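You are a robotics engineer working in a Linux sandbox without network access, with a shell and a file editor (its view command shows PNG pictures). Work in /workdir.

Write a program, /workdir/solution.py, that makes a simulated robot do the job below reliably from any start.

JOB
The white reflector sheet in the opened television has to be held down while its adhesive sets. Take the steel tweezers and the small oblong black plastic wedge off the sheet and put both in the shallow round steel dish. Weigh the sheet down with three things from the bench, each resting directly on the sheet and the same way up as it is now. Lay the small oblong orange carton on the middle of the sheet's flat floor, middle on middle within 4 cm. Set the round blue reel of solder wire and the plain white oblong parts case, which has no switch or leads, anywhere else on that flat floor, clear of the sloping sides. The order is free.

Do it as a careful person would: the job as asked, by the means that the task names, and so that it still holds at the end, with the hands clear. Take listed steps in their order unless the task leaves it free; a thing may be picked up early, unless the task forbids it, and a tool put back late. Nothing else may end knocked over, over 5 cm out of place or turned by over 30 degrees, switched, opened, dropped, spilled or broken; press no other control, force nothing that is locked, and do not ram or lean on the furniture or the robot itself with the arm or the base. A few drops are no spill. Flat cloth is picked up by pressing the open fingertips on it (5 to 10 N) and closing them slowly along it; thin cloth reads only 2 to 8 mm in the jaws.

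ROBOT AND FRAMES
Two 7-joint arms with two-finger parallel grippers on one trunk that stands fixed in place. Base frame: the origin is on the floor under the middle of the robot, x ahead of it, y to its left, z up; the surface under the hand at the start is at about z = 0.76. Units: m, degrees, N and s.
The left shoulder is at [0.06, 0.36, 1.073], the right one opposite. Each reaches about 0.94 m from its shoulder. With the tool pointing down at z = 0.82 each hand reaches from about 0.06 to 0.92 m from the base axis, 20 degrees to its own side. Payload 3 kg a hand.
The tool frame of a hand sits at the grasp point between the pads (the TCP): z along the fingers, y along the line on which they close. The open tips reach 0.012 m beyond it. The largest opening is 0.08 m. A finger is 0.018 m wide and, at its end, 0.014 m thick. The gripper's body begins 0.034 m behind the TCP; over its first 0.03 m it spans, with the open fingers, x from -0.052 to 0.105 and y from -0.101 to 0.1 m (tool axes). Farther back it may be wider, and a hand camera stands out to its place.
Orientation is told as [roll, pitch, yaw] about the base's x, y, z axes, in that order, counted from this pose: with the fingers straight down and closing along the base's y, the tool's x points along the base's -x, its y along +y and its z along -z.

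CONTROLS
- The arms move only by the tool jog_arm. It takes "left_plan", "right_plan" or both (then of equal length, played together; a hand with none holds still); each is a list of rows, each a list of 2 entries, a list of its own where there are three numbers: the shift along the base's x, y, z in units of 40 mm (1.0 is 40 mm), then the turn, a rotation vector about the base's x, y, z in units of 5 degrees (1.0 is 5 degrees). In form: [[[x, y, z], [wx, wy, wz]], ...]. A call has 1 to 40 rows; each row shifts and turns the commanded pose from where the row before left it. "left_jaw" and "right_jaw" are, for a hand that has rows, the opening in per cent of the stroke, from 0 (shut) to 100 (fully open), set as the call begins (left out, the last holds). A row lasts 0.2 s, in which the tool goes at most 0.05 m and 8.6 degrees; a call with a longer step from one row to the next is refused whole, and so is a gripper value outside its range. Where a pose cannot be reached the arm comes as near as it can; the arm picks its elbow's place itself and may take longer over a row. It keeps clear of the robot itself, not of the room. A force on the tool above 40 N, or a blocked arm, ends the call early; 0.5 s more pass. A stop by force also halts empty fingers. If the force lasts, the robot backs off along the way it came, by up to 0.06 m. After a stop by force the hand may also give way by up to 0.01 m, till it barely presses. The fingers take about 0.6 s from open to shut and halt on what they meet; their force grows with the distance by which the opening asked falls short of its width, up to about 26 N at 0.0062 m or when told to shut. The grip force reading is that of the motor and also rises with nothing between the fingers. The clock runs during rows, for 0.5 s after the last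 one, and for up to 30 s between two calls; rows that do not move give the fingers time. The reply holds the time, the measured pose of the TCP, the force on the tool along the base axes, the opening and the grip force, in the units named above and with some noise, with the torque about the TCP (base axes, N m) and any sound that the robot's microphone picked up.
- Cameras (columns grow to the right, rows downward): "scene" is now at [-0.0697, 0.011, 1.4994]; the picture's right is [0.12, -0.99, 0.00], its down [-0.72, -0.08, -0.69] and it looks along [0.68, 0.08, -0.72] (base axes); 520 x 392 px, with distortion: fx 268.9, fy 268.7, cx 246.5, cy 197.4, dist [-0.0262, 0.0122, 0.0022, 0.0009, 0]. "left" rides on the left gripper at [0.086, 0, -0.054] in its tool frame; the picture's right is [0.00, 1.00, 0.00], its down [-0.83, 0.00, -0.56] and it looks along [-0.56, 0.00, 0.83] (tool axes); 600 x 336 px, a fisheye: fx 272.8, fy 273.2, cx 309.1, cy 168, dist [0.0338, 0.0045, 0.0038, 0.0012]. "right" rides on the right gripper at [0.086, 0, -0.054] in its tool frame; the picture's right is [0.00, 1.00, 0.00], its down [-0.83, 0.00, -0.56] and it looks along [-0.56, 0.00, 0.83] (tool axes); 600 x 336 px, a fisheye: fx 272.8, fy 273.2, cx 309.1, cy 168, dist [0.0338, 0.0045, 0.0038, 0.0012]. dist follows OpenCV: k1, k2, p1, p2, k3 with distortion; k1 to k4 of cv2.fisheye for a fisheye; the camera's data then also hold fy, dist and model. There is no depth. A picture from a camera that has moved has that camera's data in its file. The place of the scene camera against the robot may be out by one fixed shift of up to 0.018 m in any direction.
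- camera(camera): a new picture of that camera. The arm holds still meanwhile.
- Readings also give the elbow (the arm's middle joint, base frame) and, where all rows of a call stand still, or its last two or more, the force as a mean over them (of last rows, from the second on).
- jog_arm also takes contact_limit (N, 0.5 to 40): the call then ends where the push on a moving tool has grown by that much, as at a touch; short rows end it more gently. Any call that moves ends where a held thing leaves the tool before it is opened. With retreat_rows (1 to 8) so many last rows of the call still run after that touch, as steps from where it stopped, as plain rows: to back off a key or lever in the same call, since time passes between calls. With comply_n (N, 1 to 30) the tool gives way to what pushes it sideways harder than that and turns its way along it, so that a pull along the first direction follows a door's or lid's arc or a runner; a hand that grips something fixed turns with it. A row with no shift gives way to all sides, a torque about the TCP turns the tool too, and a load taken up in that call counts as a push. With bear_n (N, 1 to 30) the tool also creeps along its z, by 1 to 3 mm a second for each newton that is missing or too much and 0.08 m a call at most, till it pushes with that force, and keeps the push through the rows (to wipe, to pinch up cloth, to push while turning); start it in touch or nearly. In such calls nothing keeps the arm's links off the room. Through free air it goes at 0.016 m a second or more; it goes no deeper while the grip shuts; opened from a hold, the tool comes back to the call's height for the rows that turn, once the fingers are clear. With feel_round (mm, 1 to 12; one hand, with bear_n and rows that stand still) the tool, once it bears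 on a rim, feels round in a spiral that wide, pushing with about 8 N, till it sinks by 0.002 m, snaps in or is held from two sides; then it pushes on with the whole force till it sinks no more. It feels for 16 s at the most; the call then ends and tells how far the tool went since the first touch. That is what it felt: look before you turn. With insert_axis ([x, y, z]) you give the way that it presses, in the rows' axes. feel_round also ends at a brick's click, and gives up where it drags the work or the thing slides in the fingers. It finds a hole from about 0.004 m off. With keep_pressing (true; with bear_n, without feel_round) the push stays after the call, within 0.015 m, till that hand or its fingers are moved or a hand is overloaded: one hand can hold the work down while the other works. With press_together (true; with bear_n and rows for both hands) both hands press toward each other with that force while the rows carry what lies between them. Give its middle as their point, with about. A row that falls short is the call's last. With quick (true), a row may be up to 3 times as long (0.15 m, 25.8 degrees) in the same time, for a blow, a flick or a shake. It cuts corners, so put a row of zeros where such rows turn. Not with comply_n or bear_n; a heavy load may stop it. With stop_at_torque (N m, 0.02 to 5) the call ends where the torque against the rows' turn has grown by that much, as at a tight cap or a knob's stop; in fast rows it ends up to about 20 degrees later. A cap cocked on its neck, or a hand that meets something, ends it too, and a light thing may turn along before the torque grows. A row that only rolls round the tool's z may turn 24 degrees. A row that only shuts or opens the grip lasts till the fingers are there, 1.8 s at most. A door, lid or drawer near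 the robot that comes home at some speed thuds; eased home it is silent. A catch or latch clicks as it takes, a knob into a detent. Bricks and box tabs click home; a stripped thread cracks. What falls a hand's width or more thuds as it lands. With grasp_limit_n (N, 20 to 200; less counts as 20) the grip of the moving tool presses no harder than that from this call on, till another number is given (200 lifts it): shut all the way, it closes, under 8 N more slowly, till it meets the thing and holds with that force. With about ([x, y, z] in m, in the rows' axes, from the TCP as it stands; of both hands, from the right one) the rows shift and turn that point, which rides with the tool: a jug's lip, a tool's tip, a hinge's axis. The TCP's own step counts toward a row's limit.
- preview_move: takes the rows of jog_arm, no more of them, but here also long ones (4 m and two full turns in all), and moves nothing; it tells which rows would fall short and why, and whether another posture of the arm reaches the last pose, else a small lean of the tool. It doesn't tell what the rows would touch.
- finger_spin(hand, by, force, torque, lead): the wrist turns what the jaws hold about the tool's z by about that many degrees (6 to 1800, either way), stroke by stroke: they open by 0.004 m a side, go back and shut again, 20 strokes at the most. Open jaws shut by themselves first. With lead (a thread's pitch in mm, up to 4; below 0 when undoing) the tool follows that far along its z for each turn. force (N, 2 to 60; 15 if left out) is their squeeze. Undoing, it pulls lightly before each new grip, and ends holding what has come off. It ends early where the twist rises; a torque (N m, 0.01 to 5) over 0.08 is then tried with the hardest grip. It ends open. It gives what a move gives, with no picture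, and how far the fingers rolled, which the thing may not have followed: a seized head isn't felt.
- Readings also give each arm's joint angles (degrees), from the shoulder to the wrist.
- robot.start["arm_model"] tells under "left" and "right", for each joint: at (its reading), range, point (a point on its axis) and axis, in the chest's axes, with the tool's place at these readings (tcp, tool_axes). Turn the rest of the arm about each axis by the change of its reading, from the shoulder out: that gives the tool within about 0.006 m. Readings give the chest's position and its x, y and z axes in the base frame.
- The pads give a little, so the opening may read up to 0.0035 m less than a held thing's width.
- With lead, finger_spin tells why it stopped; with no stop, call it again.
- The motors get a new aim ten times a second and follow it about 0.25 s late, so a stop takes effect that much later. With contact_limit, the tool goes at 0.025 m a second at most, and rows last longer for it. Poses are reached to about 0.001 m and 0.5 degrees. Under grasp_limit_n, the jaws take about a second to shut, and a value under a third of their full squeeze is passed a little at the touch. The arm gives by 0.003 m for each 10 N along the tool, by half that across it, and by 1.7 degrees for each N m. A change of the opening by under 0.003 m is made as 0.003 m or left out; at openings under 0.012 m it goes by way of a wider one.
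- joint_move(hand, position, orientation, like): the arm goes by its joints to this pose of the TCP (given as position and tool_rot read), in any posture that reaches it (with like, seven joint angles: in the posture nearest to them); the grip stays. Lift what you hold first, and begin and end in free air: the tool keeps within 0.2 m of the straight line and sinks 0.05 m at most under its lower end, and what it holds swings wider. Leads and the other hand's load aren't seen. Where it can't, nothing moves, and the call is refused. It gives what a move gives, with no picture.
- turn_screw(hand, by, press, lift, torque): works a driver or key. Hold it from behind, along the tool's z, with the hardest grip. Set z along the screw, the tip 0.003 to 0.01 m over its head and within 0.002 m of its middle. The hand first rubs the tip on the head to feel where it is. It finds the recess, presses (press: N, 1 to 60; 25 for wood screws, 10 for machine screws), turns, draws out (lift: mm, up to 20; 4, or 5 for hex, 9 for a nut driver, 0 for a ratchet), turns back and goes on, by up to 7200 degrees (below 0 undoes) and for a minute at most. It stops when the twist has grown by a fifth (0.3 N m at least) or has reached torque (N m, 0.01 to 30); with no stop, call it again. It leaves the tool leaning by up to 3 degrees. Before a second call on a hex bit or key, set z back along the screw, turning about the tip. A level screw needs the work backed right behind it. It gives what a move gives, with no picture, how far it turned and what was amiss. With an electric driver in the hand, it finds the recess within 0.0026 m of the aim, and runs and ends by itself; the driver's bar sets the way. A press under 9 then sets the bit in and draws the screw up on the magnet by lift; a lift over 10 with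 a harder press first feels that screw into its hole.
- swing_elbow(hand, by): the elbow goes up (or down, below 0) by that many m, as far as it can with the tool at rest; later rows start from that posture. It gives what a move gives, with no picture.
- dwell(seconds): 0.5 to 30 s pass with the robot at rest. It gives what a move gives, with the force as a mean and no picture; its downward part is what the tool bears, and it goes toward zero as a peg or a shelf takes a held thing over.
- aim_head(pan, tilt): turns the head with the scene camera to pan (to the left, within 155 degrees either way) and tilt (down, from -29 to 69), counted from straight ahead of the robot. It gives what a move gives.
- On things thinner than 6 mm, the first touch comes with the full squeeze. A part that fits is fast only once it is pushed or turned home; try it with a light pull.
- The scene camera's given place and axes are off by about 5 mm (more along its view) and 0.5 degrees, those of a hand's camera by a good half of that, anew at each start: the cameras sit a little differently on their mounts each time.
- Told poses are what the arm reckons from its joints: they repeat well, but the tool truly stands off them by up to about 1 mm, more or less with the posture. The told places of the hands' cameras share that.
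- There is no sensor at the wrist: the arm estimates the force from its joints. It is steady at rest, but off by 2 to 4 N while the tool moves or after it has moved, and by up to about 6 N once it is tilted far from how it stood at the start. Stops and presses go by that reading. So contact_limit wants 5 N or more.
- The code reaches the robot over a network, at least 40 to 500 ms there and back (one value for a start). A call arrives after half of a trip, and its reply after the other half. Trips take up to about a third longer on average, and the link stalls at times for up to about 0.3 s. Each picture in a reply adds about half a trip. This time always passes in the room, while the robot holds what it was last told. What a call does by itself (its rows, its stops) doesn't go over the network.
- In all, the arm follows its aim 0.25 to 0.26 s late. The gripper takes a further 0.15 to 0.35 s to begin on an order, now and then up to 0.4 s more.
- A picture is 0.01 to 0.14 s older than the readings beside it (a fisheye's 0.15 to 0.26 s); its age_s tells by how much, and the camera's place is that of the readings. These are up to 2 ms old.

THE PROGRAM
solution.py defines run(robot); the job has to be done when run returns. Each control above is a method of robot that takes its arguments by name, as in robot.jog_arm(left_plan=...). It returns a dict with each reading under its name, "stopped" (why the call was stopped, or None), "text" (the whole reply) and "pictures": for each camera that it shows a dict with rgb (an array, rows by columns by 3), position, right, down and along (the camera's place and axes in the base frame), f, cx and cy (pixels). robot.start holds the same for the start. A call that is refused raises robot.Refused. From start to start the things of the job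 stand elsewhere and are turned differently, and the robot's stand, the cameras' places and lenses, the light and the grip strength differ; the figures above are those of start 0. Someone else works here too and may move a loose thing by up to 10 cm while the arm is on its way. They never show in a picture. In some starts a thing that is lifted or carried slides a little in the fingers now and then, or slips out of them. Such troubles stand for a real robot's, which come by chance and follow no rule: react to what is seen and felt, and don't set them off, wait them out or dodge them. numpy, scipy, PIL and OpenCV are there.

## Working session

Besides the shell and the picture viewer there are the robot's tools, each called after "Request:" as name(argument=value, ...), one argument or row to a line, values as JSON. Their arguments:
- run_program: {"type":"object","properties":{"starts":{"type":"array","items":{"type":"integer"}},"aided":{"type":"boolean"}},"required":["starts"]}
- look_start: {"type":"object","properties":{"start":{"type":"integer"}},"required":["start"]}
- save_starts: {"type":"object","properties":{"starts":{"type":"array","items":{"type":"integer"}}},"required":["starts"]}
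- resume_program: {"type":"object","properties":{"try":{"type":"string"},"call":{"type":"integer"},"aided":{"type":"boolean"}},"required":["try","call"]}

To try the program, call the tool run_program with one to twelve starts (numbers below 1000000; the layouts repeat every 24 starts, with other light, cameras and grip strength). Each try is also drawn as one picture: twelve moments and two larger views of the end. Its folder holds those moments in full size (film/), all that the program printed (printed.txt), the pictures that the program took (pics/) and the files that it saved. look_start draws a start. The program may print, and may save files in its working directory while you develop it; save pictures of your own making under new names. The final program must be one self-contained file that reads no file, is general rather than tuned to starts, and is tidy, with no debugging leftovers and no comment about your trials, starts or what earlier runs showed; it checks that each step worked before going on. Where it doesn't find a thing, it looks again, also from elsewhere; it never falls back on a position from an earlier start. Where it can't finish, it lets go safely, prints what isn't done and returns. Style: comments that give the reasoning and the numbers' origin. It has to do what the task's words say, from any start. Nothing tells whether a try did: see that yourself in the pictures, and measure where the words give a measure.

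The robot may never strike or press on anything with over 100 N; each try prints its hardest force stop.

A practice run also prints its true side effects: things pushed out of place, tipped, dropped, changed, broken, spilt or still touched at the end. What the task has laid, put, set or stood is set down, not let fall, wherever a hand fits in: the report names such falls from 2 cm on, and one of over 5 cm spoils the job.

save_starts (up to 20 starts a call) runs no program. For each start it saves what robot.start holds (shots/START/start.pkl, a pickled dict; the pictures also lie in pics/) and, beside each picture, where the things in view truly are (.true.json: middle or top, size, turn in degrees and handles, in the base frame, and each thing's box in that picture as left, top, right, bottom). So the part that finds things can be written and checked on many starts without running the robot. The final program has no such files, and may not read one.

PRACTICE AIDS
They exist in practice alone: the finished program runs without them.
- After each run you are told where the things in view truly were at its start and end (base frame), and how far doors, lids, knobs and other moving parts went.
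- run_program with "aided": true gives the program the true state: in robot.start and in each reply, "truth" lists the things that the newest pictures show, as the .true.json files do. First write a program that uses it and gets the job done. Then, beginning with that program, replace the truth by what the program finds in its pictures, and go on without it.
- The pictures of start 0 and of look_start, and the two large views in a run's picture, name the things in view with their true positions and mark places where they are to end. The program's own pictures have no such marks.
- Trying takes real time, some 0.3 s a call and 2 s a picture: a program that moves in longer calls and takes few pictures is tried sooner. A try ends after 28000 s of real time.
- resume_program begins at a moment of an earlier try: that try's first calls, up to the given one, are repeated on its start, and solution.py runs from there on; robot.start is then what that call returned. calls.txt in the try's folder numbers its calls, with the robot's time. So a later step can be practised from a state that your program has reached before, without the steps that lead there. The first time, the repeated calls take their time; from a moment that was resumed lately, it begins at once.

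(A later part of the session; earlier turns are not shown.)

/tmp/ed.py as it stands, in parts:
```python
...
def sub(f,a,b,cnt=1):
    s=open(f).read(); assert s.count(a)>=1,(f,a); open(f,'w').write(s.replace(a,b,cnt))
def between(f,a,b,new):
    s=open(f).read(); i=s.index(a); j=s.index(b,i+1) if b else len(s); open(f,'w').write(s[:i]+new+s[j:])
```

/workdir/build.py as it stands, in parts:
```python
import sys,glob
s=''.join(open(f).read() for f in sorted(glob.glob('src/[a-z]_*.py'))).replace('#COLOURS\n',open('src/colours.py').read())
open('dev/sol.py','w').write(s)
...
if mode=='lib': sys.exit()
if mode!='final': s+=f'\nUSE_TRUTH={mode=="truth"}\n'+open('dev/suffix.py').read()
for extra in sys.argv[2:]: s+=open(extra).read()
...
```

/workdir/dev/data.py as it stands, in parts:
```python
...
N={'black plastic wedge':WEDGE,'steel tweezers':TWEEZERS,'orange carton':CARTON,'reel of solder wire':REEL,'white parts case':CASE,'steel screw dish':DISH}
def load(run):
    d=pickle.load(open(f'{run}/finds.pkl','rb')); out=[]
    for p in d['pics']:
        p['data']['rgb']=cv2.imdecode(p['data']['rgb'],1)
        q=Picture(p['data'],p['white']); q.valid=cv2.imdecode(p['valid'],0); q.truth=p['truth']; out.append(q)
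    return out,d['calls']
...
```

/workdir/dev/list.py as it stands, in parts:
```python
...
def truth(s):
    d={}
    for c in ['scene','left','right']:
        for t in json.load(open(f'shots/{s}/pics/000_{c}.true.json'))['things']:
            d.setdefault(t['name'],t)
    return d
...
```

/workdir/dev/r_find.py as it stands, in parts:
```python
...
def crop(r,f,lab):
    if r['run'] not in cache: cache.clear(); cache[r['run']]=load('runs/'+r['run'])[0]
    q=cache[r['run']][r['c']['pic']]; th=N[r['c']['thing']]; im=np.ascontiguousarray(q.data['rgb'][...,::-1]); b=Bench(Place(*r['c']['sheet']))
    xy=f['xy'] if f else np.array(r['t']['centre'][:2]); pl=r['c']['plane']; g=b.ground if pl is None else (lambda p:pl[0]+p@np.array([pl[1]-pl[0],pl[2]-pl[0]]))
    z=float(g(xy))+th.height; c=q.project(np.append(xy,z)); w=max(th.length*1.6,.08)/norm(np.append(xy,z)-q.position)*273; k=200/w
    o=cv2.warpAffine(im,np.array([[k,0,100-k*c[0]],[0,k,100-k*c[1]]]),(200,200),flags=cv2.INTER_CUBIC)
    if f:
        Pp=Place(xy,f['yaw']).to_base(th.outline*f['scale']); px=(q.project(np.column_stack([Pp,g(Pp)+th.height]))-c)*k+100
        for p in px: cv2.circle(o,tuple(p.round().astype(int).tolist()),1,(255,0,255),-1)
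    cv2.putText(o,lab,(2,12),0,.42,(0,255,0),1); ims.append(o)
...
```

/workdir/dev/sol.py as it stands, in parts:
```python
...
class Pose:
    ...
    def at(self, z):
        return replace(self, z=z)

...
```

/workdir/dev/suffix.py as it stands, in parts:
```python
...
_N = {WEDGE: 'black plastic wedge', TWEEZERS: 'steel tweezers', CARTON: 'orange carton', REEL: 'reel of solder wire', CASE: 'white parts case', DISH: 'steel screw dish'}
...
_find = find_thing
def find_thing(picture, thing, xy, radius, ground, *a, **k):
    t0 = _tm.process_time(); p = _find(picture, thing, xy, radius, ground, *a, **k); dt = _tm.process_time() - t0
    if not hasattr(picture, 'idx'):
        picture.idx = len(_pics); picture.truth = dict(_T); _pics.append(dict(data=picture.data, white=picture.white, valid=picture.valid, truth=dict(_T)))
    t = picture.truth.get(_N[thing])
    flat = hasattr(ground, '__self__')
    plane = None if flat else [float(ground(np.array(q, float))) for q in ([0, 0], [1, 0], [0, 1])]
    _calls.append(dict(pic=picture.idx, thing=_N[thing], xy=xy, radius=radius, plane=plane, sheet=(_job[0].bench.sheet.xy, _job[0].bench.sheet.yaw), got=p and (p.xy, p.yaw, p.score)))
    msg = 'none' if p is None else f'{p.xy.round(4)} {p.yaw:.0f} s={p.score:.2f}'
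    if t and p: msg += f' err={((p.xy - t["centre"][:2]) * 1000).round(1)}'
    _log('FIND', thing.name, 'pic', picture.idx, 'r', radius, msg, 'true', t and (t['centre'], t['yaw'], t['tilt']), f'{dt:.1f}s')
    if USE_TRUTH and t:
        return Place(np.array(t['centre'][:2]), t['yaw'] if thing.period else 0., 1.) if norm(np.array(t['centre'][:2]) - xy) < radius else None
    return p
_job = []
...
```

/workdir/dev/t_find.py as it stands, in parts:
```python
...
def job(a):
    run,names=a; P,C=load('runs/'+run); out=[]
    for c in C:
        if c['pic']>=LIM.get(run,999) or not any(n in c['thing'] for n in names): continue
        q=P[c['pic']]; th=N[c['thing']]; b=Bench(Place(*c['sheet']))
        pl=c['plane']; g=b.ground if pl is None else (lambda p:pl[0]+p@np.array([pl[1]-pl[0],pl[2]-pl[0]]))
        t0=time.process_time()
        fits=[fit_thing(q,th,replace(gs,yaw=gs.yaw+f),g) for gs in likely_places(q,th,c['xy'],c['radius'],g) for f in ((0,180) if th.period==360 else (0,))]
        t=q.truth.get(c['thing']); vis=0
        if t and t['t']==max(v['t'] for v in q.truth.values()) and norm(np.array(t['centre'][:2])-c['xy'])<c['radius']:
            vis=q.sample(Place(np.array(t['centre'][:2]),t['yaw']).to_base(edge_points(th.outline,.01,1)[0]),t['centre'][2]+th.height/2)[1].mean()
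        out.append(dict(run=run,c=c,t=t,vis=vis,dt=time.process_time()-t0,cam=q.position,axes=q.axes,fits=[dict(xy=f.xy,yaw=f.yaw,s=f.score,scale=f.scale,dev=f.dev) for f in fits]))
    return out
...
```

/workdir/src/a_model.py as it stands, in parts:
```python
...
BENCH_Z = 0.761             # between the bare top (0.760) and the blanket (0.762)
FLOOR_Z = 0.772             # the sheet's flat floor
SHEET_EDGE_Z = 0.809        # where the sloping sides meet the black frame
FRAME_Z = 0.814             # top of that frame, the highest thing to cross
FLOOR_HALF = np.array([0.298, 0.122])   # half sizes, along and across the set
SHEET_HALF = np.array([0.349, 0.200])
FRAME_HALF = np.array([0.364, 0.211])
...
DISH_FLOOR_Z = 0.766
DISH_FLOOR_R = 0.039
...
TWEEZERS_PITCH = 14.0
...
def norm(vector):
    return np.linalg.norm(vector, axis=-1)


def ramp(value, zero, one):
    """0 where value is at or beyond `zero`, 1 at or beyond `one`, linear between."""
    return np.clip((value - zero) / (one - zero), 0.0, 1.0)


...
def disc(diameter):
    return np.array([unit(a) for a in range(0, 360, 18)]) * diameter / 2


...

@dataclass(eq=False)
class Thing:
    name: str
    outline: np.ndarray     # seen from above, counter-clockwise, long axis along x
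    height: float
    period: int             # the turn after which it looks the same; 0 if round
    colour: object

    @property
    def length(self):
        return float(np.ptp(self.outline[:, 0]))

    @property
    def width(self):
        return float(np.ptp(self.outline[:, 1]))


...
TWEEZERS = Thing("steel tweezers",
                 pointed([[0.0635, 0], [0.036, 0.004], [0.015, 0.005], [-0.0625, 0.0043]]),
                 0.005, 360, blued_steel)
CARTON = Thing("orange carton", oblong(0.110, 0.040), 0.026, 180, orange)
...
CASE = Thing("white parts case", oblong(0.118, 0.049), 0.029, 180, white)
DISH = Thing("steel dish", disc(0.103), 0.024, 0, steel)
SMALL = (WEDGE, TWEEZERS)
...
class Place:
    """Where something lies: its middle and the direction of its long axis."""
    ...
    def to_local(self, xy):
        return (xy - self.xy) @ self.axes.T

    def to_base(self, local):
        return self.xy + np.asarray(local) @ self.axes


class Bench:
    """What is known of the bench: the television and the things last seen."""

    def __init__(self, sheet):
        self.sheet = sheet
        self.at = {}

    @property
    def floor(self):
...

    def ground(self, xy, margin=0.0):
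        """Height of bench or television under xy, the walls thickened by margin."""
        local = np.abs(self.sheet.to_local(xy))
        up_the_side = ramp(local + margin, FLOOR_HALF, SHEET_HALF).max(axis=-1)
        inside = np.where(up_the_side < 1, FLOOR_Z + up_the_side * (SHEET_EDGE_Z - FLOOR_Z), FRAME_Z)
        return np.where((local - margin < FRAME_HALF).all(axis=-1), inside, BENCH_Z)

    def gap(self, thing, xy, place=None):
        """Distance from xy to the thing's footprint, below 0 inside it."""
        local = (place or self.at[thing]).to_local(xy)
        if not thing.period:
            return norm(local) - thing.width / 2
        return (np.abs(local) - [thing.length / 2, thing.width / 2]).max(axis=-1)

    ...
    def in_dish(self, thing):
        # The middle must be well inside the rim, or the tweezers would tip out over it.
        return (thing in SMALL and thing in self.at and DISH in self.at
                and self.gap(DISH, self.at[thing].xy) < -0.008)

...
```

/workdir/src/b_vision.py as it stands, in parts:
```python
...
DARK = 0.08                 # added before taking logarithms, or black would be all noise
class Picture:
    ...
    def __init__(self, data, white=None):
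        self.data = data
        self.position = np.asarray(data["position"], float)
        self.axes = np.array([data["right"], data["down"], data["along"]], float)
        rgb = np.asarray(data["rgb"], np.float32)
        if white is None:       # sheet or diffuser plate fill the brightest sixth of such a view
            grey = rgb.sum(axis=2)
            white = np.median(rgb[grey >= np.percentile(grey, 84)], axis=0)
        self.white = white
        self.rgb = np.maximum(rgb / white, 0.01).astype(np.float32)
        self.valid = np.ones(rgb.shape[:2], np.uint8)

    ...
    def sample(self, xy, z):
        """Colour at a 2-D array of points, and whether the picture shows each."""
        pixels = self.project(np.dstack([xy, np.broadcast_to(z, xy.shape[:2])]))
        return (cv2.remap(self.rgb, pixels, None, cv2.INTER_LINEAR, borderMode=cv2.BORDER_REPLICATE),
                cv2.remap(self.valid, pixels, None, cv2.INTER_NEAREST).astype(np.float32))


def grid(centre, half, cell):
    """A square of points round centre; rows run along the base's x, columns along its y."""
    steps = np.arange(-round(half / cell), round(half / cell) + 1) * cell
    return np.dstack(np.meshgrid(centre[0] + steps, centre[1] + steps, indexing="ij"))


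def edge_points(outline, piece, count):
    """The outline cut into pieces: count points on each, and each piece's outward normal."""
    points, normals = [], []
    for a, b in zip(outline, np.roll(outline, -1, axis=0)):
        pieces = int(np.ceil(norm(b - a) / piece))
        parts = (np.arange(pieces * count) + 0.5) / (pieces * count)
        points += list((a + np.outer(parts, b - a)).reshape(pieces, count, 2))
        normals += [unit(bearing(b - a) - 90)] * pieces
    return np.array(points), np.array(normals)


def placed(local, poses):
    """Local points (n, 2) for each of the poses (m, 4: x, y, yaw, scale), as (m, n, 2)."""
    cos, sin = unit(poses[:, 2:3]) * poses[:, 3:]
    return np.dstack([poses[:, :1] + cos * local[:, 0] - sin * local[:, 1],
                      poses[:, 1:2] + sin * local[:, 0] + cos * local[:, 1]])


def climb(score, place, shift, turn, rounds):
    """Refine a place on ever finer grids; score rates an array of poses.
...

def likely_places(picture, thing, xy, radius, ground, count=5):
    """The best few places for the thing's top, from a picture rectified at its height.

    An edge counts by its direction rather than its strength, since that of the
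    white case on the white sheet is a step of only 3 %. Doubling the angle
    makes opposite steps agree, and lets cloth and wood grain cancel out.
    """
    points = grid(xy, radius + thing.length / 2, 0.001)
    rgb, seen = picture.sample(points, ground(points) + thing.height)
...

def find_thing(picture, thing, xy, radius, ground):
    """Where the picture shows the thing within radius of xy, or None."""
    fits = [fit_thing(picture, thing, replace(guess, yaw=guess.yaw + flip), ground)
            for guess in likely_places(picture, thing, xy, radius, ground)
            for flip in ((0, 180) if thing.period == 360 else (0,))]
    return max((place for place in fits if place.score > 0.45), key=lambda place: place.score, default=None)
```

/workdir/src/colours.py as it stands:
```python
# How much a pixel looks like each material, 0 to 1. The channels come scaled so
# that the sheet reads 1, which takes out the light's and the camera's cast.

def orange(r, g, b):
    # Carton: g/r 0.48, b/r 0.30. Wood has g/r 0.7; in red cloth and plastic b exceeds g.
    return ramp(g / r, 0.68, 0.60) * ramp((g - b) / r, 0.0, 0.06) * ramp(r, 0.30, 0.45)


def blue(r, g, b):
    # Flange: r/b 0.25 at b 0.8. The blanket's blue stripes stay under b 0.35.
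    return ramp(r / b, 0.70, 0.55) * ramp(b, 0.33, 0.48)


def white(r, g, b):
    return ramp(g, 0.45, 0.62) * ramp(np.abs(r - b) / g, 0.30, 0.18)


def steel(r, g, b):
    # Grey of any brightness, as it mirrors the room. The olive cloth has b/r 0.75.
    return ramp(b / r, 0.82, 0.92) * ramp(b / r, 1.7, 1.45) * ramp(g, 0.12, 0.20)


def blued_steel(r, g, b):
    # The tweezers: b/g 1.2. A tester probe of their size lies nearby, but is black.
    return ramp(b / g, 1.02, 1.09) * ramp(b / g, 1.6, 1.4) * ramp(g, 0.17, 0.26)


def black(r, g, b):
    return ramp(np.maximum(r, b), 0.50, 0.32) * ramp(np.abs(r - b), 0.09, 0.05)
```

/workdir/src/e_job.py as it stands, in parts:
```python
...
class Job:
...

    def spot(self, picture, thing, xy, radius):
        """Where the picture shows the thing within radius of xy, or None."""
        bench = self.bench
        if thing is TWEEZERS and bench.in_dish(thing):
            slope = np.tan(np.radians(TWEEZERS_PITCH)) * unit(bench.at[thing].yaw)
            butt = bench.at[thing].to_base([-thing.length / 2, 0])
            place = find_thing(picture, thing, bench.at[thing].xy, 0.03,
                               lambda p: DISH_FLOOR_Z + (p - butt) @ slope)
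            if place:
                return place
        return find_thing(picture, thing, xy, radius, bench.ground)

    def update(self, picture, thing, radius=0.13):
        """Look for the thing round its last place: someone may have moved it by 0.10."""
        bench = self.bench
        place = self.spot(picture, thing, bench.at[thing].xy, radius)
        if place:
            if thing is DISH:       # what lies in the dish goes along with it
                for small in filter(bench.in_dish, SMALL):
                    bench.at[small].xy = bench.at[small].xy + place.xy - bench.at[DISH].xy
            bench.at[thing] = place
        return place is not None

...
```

View /tmp/m.png

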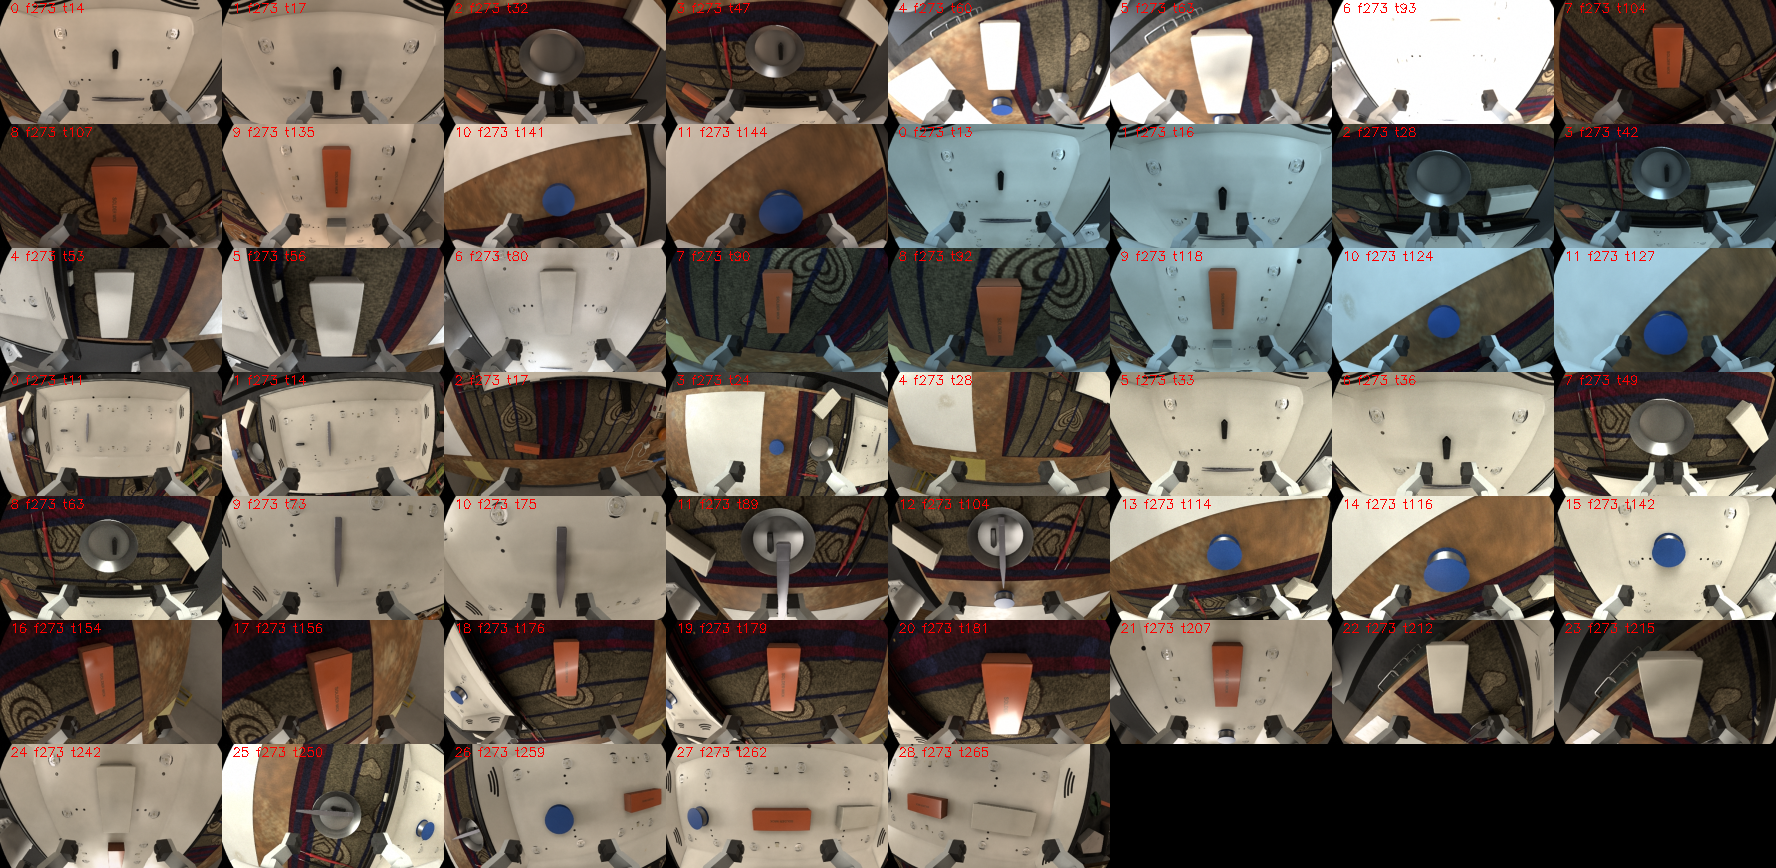

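```bash
cd /workdir
cat > /tmp/e5.py <<'E'
import sys; sys.path.insert(0,'dev')
from ed import *
between('src/b_vision.py','def grid','def edge_points','''def grid(low, high, cell):
    """Points from corner to corner; rows run along the base's x, columns along its y."""
    return np.dstack(np.meshgrid(*(np.arange(a, b, cell) for a, b in zip(low, high)), indexing="ij"))


''')
between('src/b_vision.py','def likely_places',None,'''def likely_places(picture, thing, surface, xy, radius):
    """The best few places for the thing's top, from a picture rectified at its height.

    An edge counts by its direction rather than its strength, since that of the
    white case on the white sheet is a step of only 3 %. Doubling the angle
    makes opposite steps agree, and lets cloth and wood grain cancel out.
    """
    def allowed(points):
        return surface.holds(points) & (norm(points - xy) < radius)

    coarse = grid(xy - radius, xy + radius, 0.005)
    coarse = coarse[allowed(coarse) & (picture.sample(coarse, surface.z(coarse) + thing.height)[1] > 0)]
    if not len(coarse):
        return []
    margin = thing.length / 2 + 0.008
    points = grid(coarse.min(axis=0) - margin, coarse.max(axis=0) + margin, 0.001)
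    rgb, seen = picture.sample(points, surface.z(points) + thing.height)
    rgb = cv2.GaussianBlur(rgb, (0, 0), 1.0)
    dx, dy = np.gradient(np.log(rgb + DARK), axis=(0, 1))
    weight = seen / ((dx * dx + dy * dy).sum(axis=2) + 0.012 ** 2)     # half at a step of 2 %
    layers = [(dx * dx - dy * dy).sum(axis=2) * weight, (2 * dx * dy).sum(axis=2) * weight,
              thing.colour(*np.moveaxis(rgb, 2, 0)) * seen]
    # From here on a cell is 0.002.
    *edges, colour = [cv2.GaussianBlur(layer, (0, 0), 1.2)[::2, ::2].astype(np.float32) for layer in layers]
    points = points[::2, ::2]
    rim, normals = edge_points(thing.outline, 0.001, 1)
    reach = round(margin / 0.002)
    best, best_yaw = np.zeros(colour.shape), np.zeros(colour.shape)
    for yaw in range(0, 180, 6) if thing.period else [0]:
        frame = Place(np.zeros(2), yaw)
        cells = (frame.to_base(rim[:, 0]) / 0.002).round().astype(np.int32) + reach
        nx, ny = frame.to_base(normals).T
        kernels = np.zeros((3, 2 * reach + 1, 2 * reach + 1), np.float32)
        np.add.at(kernels[0], tuple(cells.T), (nx * nx - ny * ny) / len(rim))
        np.add.at(kernels[1], tuple(cells.T), 2 * nx * ny / len(rim))
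        cv2.fillPoly(kernels[2], [cells[:, ::-1]], 1.0)
        score = (sum(cv2.filter2D(layer, -1, kernel) for layer, kernel in zip(edges, kernels))
                 * cv2.filter2D(colour, -1, kernels[2] / kernels[2].sum()))
        best_yaw[score > best] = yaw
        best = np.maximum(best, score)
    best *= allowed(points)
    places = []
    while len(places) < 8 and best.max() > (places[0].score / 2 if places else 0.08):
        peak = np.unravel_index(best.argmax(), best.shape)
        places.append(Place(points[peak], best_yaw[peak], best[peak]))
        cv2.circle(best, (int(peak[1]), int(peak[0])), reach // 3, 0, -1)
    return places


def outline_scores(picture, thing, surface, poses):
    """How sharply an even face ends all along the thing's edges, 0 to 1.

    On each piece of an edge, the step across it is set against the step just
    inside it. Texture, soft shadows and noise give about the same for both.
    The ends are rated apart from the sides, or any stripe would pass.
    """
    middle = poses[:, :2].mean(axis=0)
    pixel = norm(np.append(middle, surface.z(middle)) - picture.position) / picture.data["f"]
    depths = np.array([-3, -1, 1]) * max(1.2 * pixel, 0.0009)
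    total = 0
    for outline, height in thing.edges:
        points, normals = edge_points(outline, 0.013, 5)
        xy = placed((points + depths[:, None, None, None] * normals[:, None]).reshape(-1, 2), poses)
        rgb, seen = picture.sample(xy, surface.z(xy) + height)
        deep, inner, outer = np.log(rgb.reshape(len(poses), 3, -1, 5, 3).mean(axis=3) + DARK).swapaxes(0, 1)
        step, clutter = norm(outer - inner), norm(inner - deep) + 0.015
        pieces = np.sqrt(np.maximum(step - clutter, 0) / (step + clutter))
        pieces = np.where(seen.reshape(len(poses), 3, -1, 5).all(axis=(1, 3)), pieces, 0.3)
        ends, sides = (pieces @ normals ** 2 / (normals ** 2).sum(axis=0)).T
        total += sides * (0.4 + 0.6 * ends)
    return total / len(thing.edges)


def fit_thing(picture, thing, surface, guess):
    """Refine a likely place. Its score then stands for both outline and colour."""
    def scores(poses):
        return outline_scores(picture, thing, surface, poses)

    turn = 0.25 / thing.length if thing.period else 0     # moves the ends by 0.002
    place = climb(scores, guess, 0.0012, turn, 2)
    # The long sides say little about where the ends are, or which end is which.
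    starts = np.array([[*place.to_base([along, 0]), place.yaw + flip, scale] for along, flip, scale in product(
        np.linspace(-0.016, 0.016, 33), (0, 180) if thing.period == 360 else (0,), (0.97, 1, 1.03))])
    start = starts[scores(starts).argmax()]
    place = climb(scores, Place(start[:2], start[2]), 0.0012, turn, 5)
    rim = edge_points(thing.outline, 0.005, 1)[0][:, 0]
    inside = place.to_base([0.25 * rim, 0.5 * rim, 0.75 * rim])
    rgb, _ = picture.sample(inside, surface.z(inside) + thing.height)
    place.dev = (guess.score, place.score, thing.colour(*np.moveaxis(rgb, 2, 0)).mean(), np.median(rgb.reshape(-1,3),axis=0), surface.z(place.to_base(thing.outline))+thing.height) #DEV
    place.score *= float(ramp(thing.colour(*np.moveaxis(rgb, 2, 0)).mean(), 0.1, 0.6))
    return place


def find_thing(picture, thing, surfaces, xy, radius):
    """Where the picture shows the thing within radius of xy, or None."""
    fits = [fit_thing(picture, thing, surface, guess) for surface in surfaces
            for guess in likely_places(picture, thing, surface, xy, radius)]
    picture.fits = fits #DEV
    return max((place for place in fits if place.score > 0.4), key=lambda place: place.score, default=None)
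''')
sub('src/a_model.py','''    colour: object

''','''    colour: object
    inner_edges: tuple = ()     # more (outline, height) that show from above

    @property
    def edges(self):
        return ((self.outline, self.height),) + self.inner_edges

''')
sub('src/a_model.py','0.024, 0, steel)','0.024, 0, steel,\n             ((disc(2 * DISH_FLOOR_R), DISH_FLOOR_Z - BENCH_Z),))')
sub('src/a_model.py','''class Bench:''','''@dataclass
class Surface:
    """Something to lie on: its height at given points, and which of them it takes in."""
    z: object
    holds: object


class Bench:''')
between('src/a_model.py','    def ground(','    def gap(','''    def sheet_z(self, xy, margin=0.0):
        up_the_side = ramp(np.abs(self.sheet.to_local(xy)) + margin, FLOOR_HALF, SHEET_HALF).max(axis=-1)
        return FLOOR_Z + up_the_side * (SHEET_EDGE_Z - FLOOR_Z)

    def within(self, half, xy):
        return (np.abs(self.sheet.to_local(xy)) < half).all(axis=-1)

    def ground(self, xy, margin=0.0):
        """Height of bench or television under xy, the walls thickened by margin."""
        return np.where(self.within(SHEET_HALF - margin, xy), self.sheet_z(xy, margin),
                        np.where(self.within(FRAME_HALF + margin, xy), FRAME_Z, BENCH_Z))

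    def surfaces(self, thing, eye):
        """Where a camera at eye may see the thing lie."""
        def on_the_bench(xy):       # and not behind the television
            sight = xy + (eye[:2] - xy) * (FRAME_Z - BENCH_Z - thing.height) / (eye[2] - BENCH_Z - thing.height)
            return ~self.within(FRAME_HALF + thing.width / 2 - 0.005, xy) & ~self.within(FRAME_HALF + 0.005, sight)

        found = [Surface(lambda xy: BENCH_Z, on_the_bench)]
        if thing is not DISH:
            found.append(Surface(self.sheet_z, lambda xy: self.within(FLOOR_HALF + [0.01, 0.04], xy)))
        if self.in_dish(thing):
            place = self.at[thing]
            slope = np.tan(np.radians(TWEEZERS_PITCH)) * (thing is TWEEZERS)
            found.append(Surface(lambda xy: DISH_FLOOR_Z + slope * (place.to_local(xy)[..., 0] + thing.length / 2),
                                 lambda xy: self.gap(DISH, xy) < 0))
        return found

''')
open('src/colours.py','w').write('''# How much a pixel looks like each material, 0 to 1. The channels come scaled so
# that the sheet reads 1, which takes out most of the light's and the camera's
# cast. The limits are wide, as an overexposed camera shows no true white.

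def orange(r, g, b):
    # Carton: g/r 0.5, b/r 0.3. Wood has g/r 0.7; in red cloth and plastic b exceeds g.
    return ramp(g / r, 0.72, 0.64) * ramp((g - b) / r, -0.01, 0.05) * ramp(r, 0.22, 0.35)


def blue(r, g, b):
    # Flange: r/b 0.3 at b 0.7, paler where it shines. The blanket's stripes stay under b 0.3.
    return ramp(r / b, 0.80, 0.65) * ramp(b, 0.25, 0.40)


def grey(r, g, b):
    return ramp(np.abs(r - b) / g, 0.50, 0.35)


def white(r, g, b):
    return grey(r, g, b) * ramp(g, 0.40, 0.55)


def steel(r, g, b):
    # It mirrors the room, from 0.2 up. The black tester probe, as large as the tweezers, reads 0.1.
    return grey(r, g, b) * ramp(g, 0.13, 0.22)


def black(r, g, b):
    return ramp(np.maximum(r, b), 0.50, 0.32) * ramp(np.abs(r - b), 0.09, 0.05)
''')
sub('src/a_model.py','blued_steel','steel')
sub('src/b_vision.py','''            grey = rgb.sum(axis=2)
            white = np.median(rgb[grey >= np.percentile(grey, 84)], axis=0)''','''            light = rgb.sum(axis=2)
            white = np.median(rgb[light >= np.percentile(light, 84)], axis=0)''')
between('src/e_job.py','    def spot(','    def update(','''    def spot(self, picture, thing, xy, radius):
        return find_thing(picture, thing, self.bench.surfaces(thing, picture.position), xy, radius)

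''')
between('dev/suffix.py','def find_thing','    if not hasattr(picture','''def find_thing(picture, thing, surfaces, xy, radius):
    t0 = _tm.process_time(); p = _find(picture, thing, surfaces, xy, radius); dt = _tm.process_time() - t0
''')
between('dev/suffix.py','    flat = hasattr','    _calls.append','')
sub('dev/suffix.py','plane=plane,','at={_N[k]: (v.xy, v.yaw) for k, v in _job[0].bench.at.items()},')
between('dev/t_find.py',"        pl=c['plane']","        t=q.truth.get",'''        if 'at' in c: b.at={N[k]:Place(*v) for k,v in c['at'].items()}
        elif c['radius']<.3: b.at={N[k]:Place(np.array(v['centre'][:2]),v['yaw']) for k,v in q.truth.items() if k in N}
        t0=time.process_time(); find_thing(q,th,b.surfaces(th,q.position),c['xy'],c['radius']); fits=q.fits
''')
between('dev/r_find.py',"; pl=r['c']['plane']","; c=q.project","\n    z=np.mean(f['dev'][4]) if f else r['t']['centre'][2]")
sub('dev/r_find.py',"g(Pp)+th.height","np.broadcast_to(f['dev'][4],len(Pp))")
E
python3 /tmp/e5.py; python3 build.py lib
# give the 011 pictures a proper white per camera
cat > /tmp/fixw.py <<'E'
import pickle,cv2,numpy as np,glob
for run in glob.glob('runs/011*'):
    d=pickle.load(open(run+'/finds.pkl','rb')); side={}
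    for f in glob.glob(run+'/pics/*.png'): side[int(cv2.imread(f).sum())]=f.split('_')[-1]
    W={}
    for p in d['pics']:
        rgb=cv2.imdecode(p['data']['rgb'],1); p['s']=side[int(rgb.sum())]; l=rgb.astype('f4').sum(2)
        W.setdefault(p['s'],[]).append((np.median(l),np.median(rgb[l>=np.percentile(l,84)],axis=0)))
    for p in d['pics']: p['white']=max(W[p['s']],key=lambda w:w[0])[1]
    import os; os.makedirs(run+'w',exist_ok=True); pickle.dump(d,open(run+'w/finds.pkl','wb'))
E
python3 /tmp/fixw.py; sed -i -E 's/(011_start[0-9])/\1w/g' dev/runs.txt; time python3 dev/t_find.py all; python3 dev/r_find.py all 4 | cut -c1-100
```

```text
wedge 51 true pct [0.   0.   0.56 0.8 ] false [0.8  0.86 0.9 ] time 1.6
   T 007_start2 19 0.00 None
   T 007_start2 27 0.00 None
   T 007_start2 35 0.00 None
   T 008_start0 1 0.00 None
   F 008_start15 1 0.90 [0.57 0.9  0.83] [0.13 0.12 0.18]
   F 008_start12 3 0.87 [0.6  0.87 1.  ] [0.11 0.1  0.13]
   F 008_start0 3 0.87 [0.58 0.87 1.  ] [0.1  0.1  0.14]
   F 008_start15 4 0.87 [0.63 0.87 1.  ] [0.1  0.09 0.11]
tweezers 38 true pct [0.19 0.25 0.59 0.76] false [0.5  0.68 0.78] time 3.2
   T 008_start11 10 0.19 [0.54 0.19 1.  ] [0.74 0.74 0.73]
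   T 007_start2 1 0.24 [0.71 0.24 1.  ] [0.68 0.7  0.7 ]
   T 008_start11 9 0.25 [0.72 0.25 1.  ] [0.45 0.43 0.47]
   T 007_start11 8 0.50 [0.61 0.5  1.  ] [0.45 0.43 0.47]
   F 008_start3 1 0.78 [0.66 0.78 1.  ] [1.16 1.12 1.05]
   F 007_start2 2 0.75 [0.58 0.75 1.  ] [0.75 0.72 0.67]
   F 008_start11 1 0.74 [0.81 0.74 1.  ] [0.65 0.68 0.71]
   F 007_start11 0 0.68 [0.38 0.68 1.  ] [0.32 0.33 0.35]
carton 58 true pct [0.37 0.55 0.72 0.82] false [0.35 0.53 0.58] time 1.9
   T 008_start11 20 0.37 [0.12 0.38 0.59] [0.86 0.54 0.45]
   T 011_start1w 9 0.42 [0.41 0.84 0.35] [0.78 0.58 0.54]
   T 007_start11 18 0.48 [0.49 0.48 1.  ] [0.61 0.3  0.18]
   T 008_start11 17 0.56 [0.44 0.56 0.98] [0.81 0.42 0.28]
   F 008_start3 2 0.58 [0.52 0.58 0.89] [0.36 0.21 0.16]
   F 008_start12 3 0.35 [0.11 0.35 0.79] [0.73 0.38 0.24]
   F 008_start3 1 0.22 [0.11 0.54 0.3 ] [0.44 0.3  0.22]
reel 56 true pct [0.8  0.82 0.84 0.85] false [0. 0. 0.] time 0.3
   T 011_start1w 10 0.80 [0.86 0.8  1.  ] [0.18 0.31 0.59]
   T 008_start15 3 0.80 [0.88 0.8  1.  ] [0.32 0.42 0.68]
   T 008_start11 3 0.81 [0.87 0.81 1.  ] [0.24 0.37 0.66]
   T 008_start12 13 0.82 [0.8  0.82 1.  ] [0.26 0.35 0.59]
case 42 true pct [0.02 0.51 0.77 0.92] false [0.4  0.52 0.84] time 3.1
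   T 011_start6w 6 0.02 [0.1  0.02 1.  ] [1. 1. 1.]
   T 008_start11 23 0.35 [0.37 0.35 1.  ] [0.81 0.82 0.8 ]
   T 008_start3 24 0.51 [0.47 0.51 1.  ] [0.76 0.73 0.69]
   T 011_start1w 6 0.51 [0.56 0.51 1.  ] [0.75 0.74 0.72]
   F 008_start3 2 0.84 [0.66 0.84 1.  ] [0.76 0.7  0.66]
   F 008_start7 2 0.56 [0.18 0.56 0.65] [0.54 0.52 0.49]
   F 008_start3 1 0.52 [0.25 0.56 0.57] [0.57 0.51 0.4 ]
   F 007_start2 1 0.52 [0.37 0.52 1.  ] [0.99 0.99 0.97]
dish 48 true pct [0.22 0.27 0.62 0.68] false [0.33 0.36 0.37] time 0.8
   T 007_start11 9 0.22 [0.5  0.22 0.95] [0.43 0.43 0.46]
   T 008_start11 11 0.23 [0.54 0.23 0.98] [0.45 0.46 0.52]
   T 007_start11 10 0.26 [0.6  0.26 0.97] [0.49 0.5  0.53]
   T 008_start11 12 0.28 [0.58 0.28 0.98] [0.57 0.59 0.64]
   F 008_start0 4 0.37 [0.24 0.4  0.57] [0.29 0.25 0.2 ]
   F 008_start7 4 0.37 [0.21 0.37 0.85] [0.33 0.3  0.23]
   F 008_start7 2 0.36 [0.21 0.36 0.91] [0.37 0.34 0.28]
   F 008_start11 4 0.36 [0.2  0.36 0.64] [0.34 0.3  0.24]
real	3m1.554s
user	5m47.441s
sys	0m5.544s
```

View /tmp/m.png

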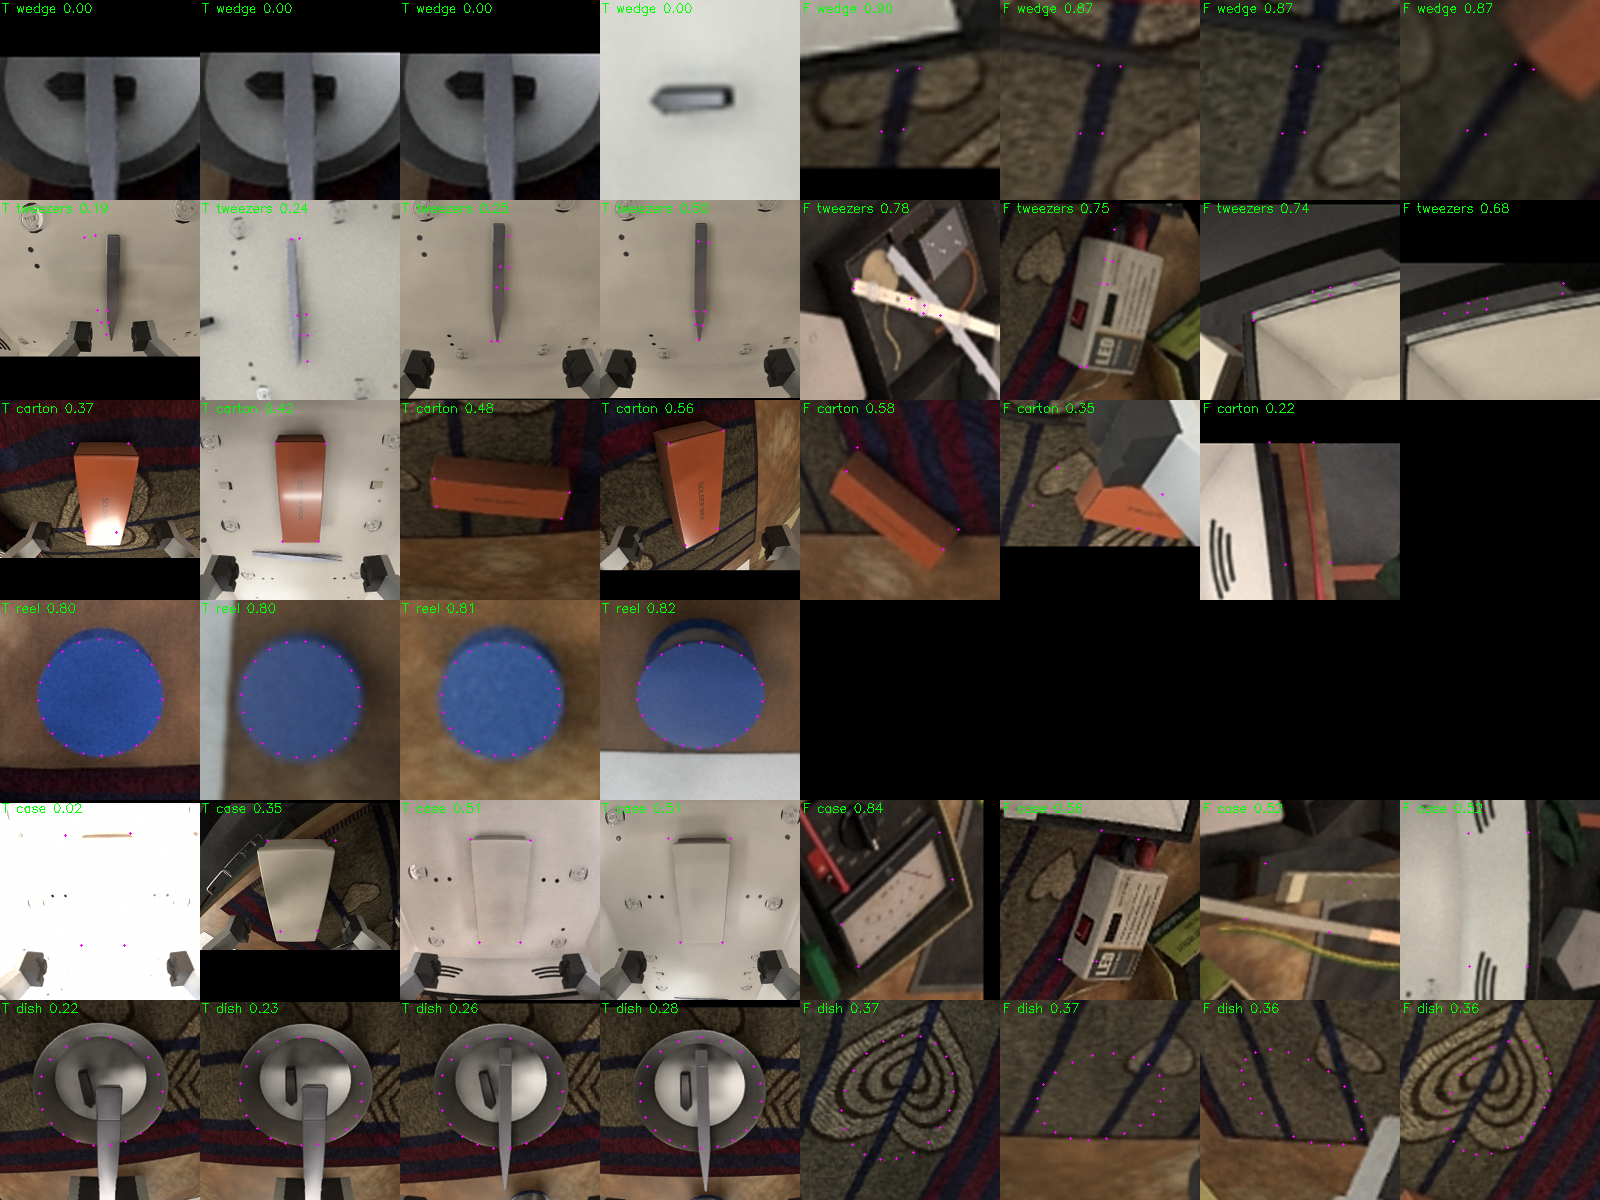

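```bash
cd /workdir && cat build.py && wc -l src/* && ls runs dev
```

```text
import sys,glob
s=''.join(open(f).read() for f in sorted(glob.glob('src/[a-z]_*.py'))).replace('#COLOURS\n',open('src/colours.py').read())
open('dev/sol.py','w').write(s)
mode=sys.argv[1] if len(sys.argv)>1 else 'final'
if mode=='lib': sys.exit()
if mode!='final': s+=f'\nUSE_TRUTH={mode=="truth"}\n'+open('dev/suffix.py').read()
for extra in sys.argv[2:]: s+=open(extra).read()
open('solution.py','w').write(s)
  223 src/a_model.py
  231 src/b_vision.py
  228 src/c_arm.py
   29 src/colours.py
  212 src/d_plan.py
  327 src/e_job.py
 1250 total
dev:
cam.py
data.py
ed.py
f.sh
g.sh
lib0.py
list.py
m1.png
m2.png
mont.py
r_find.py
runs.txt
sol.py
suffix.py
t_drag.py
t_find.py
t_sheet.py
v1.py
v2.py
x_reel.py

runs:
003_start0
004_start11
005_start11
005_start23
006_start0
007_start0
007_start11
007_start2
008_start0
008_start11
008_start12
008_start15
008_start3
008_start7
009_start15
009_start7
010_start15
010_start7
011_start1
011_start1w
011_start2
011_start2w
011_start5
011_start5w
011_start6
011_start6w
```

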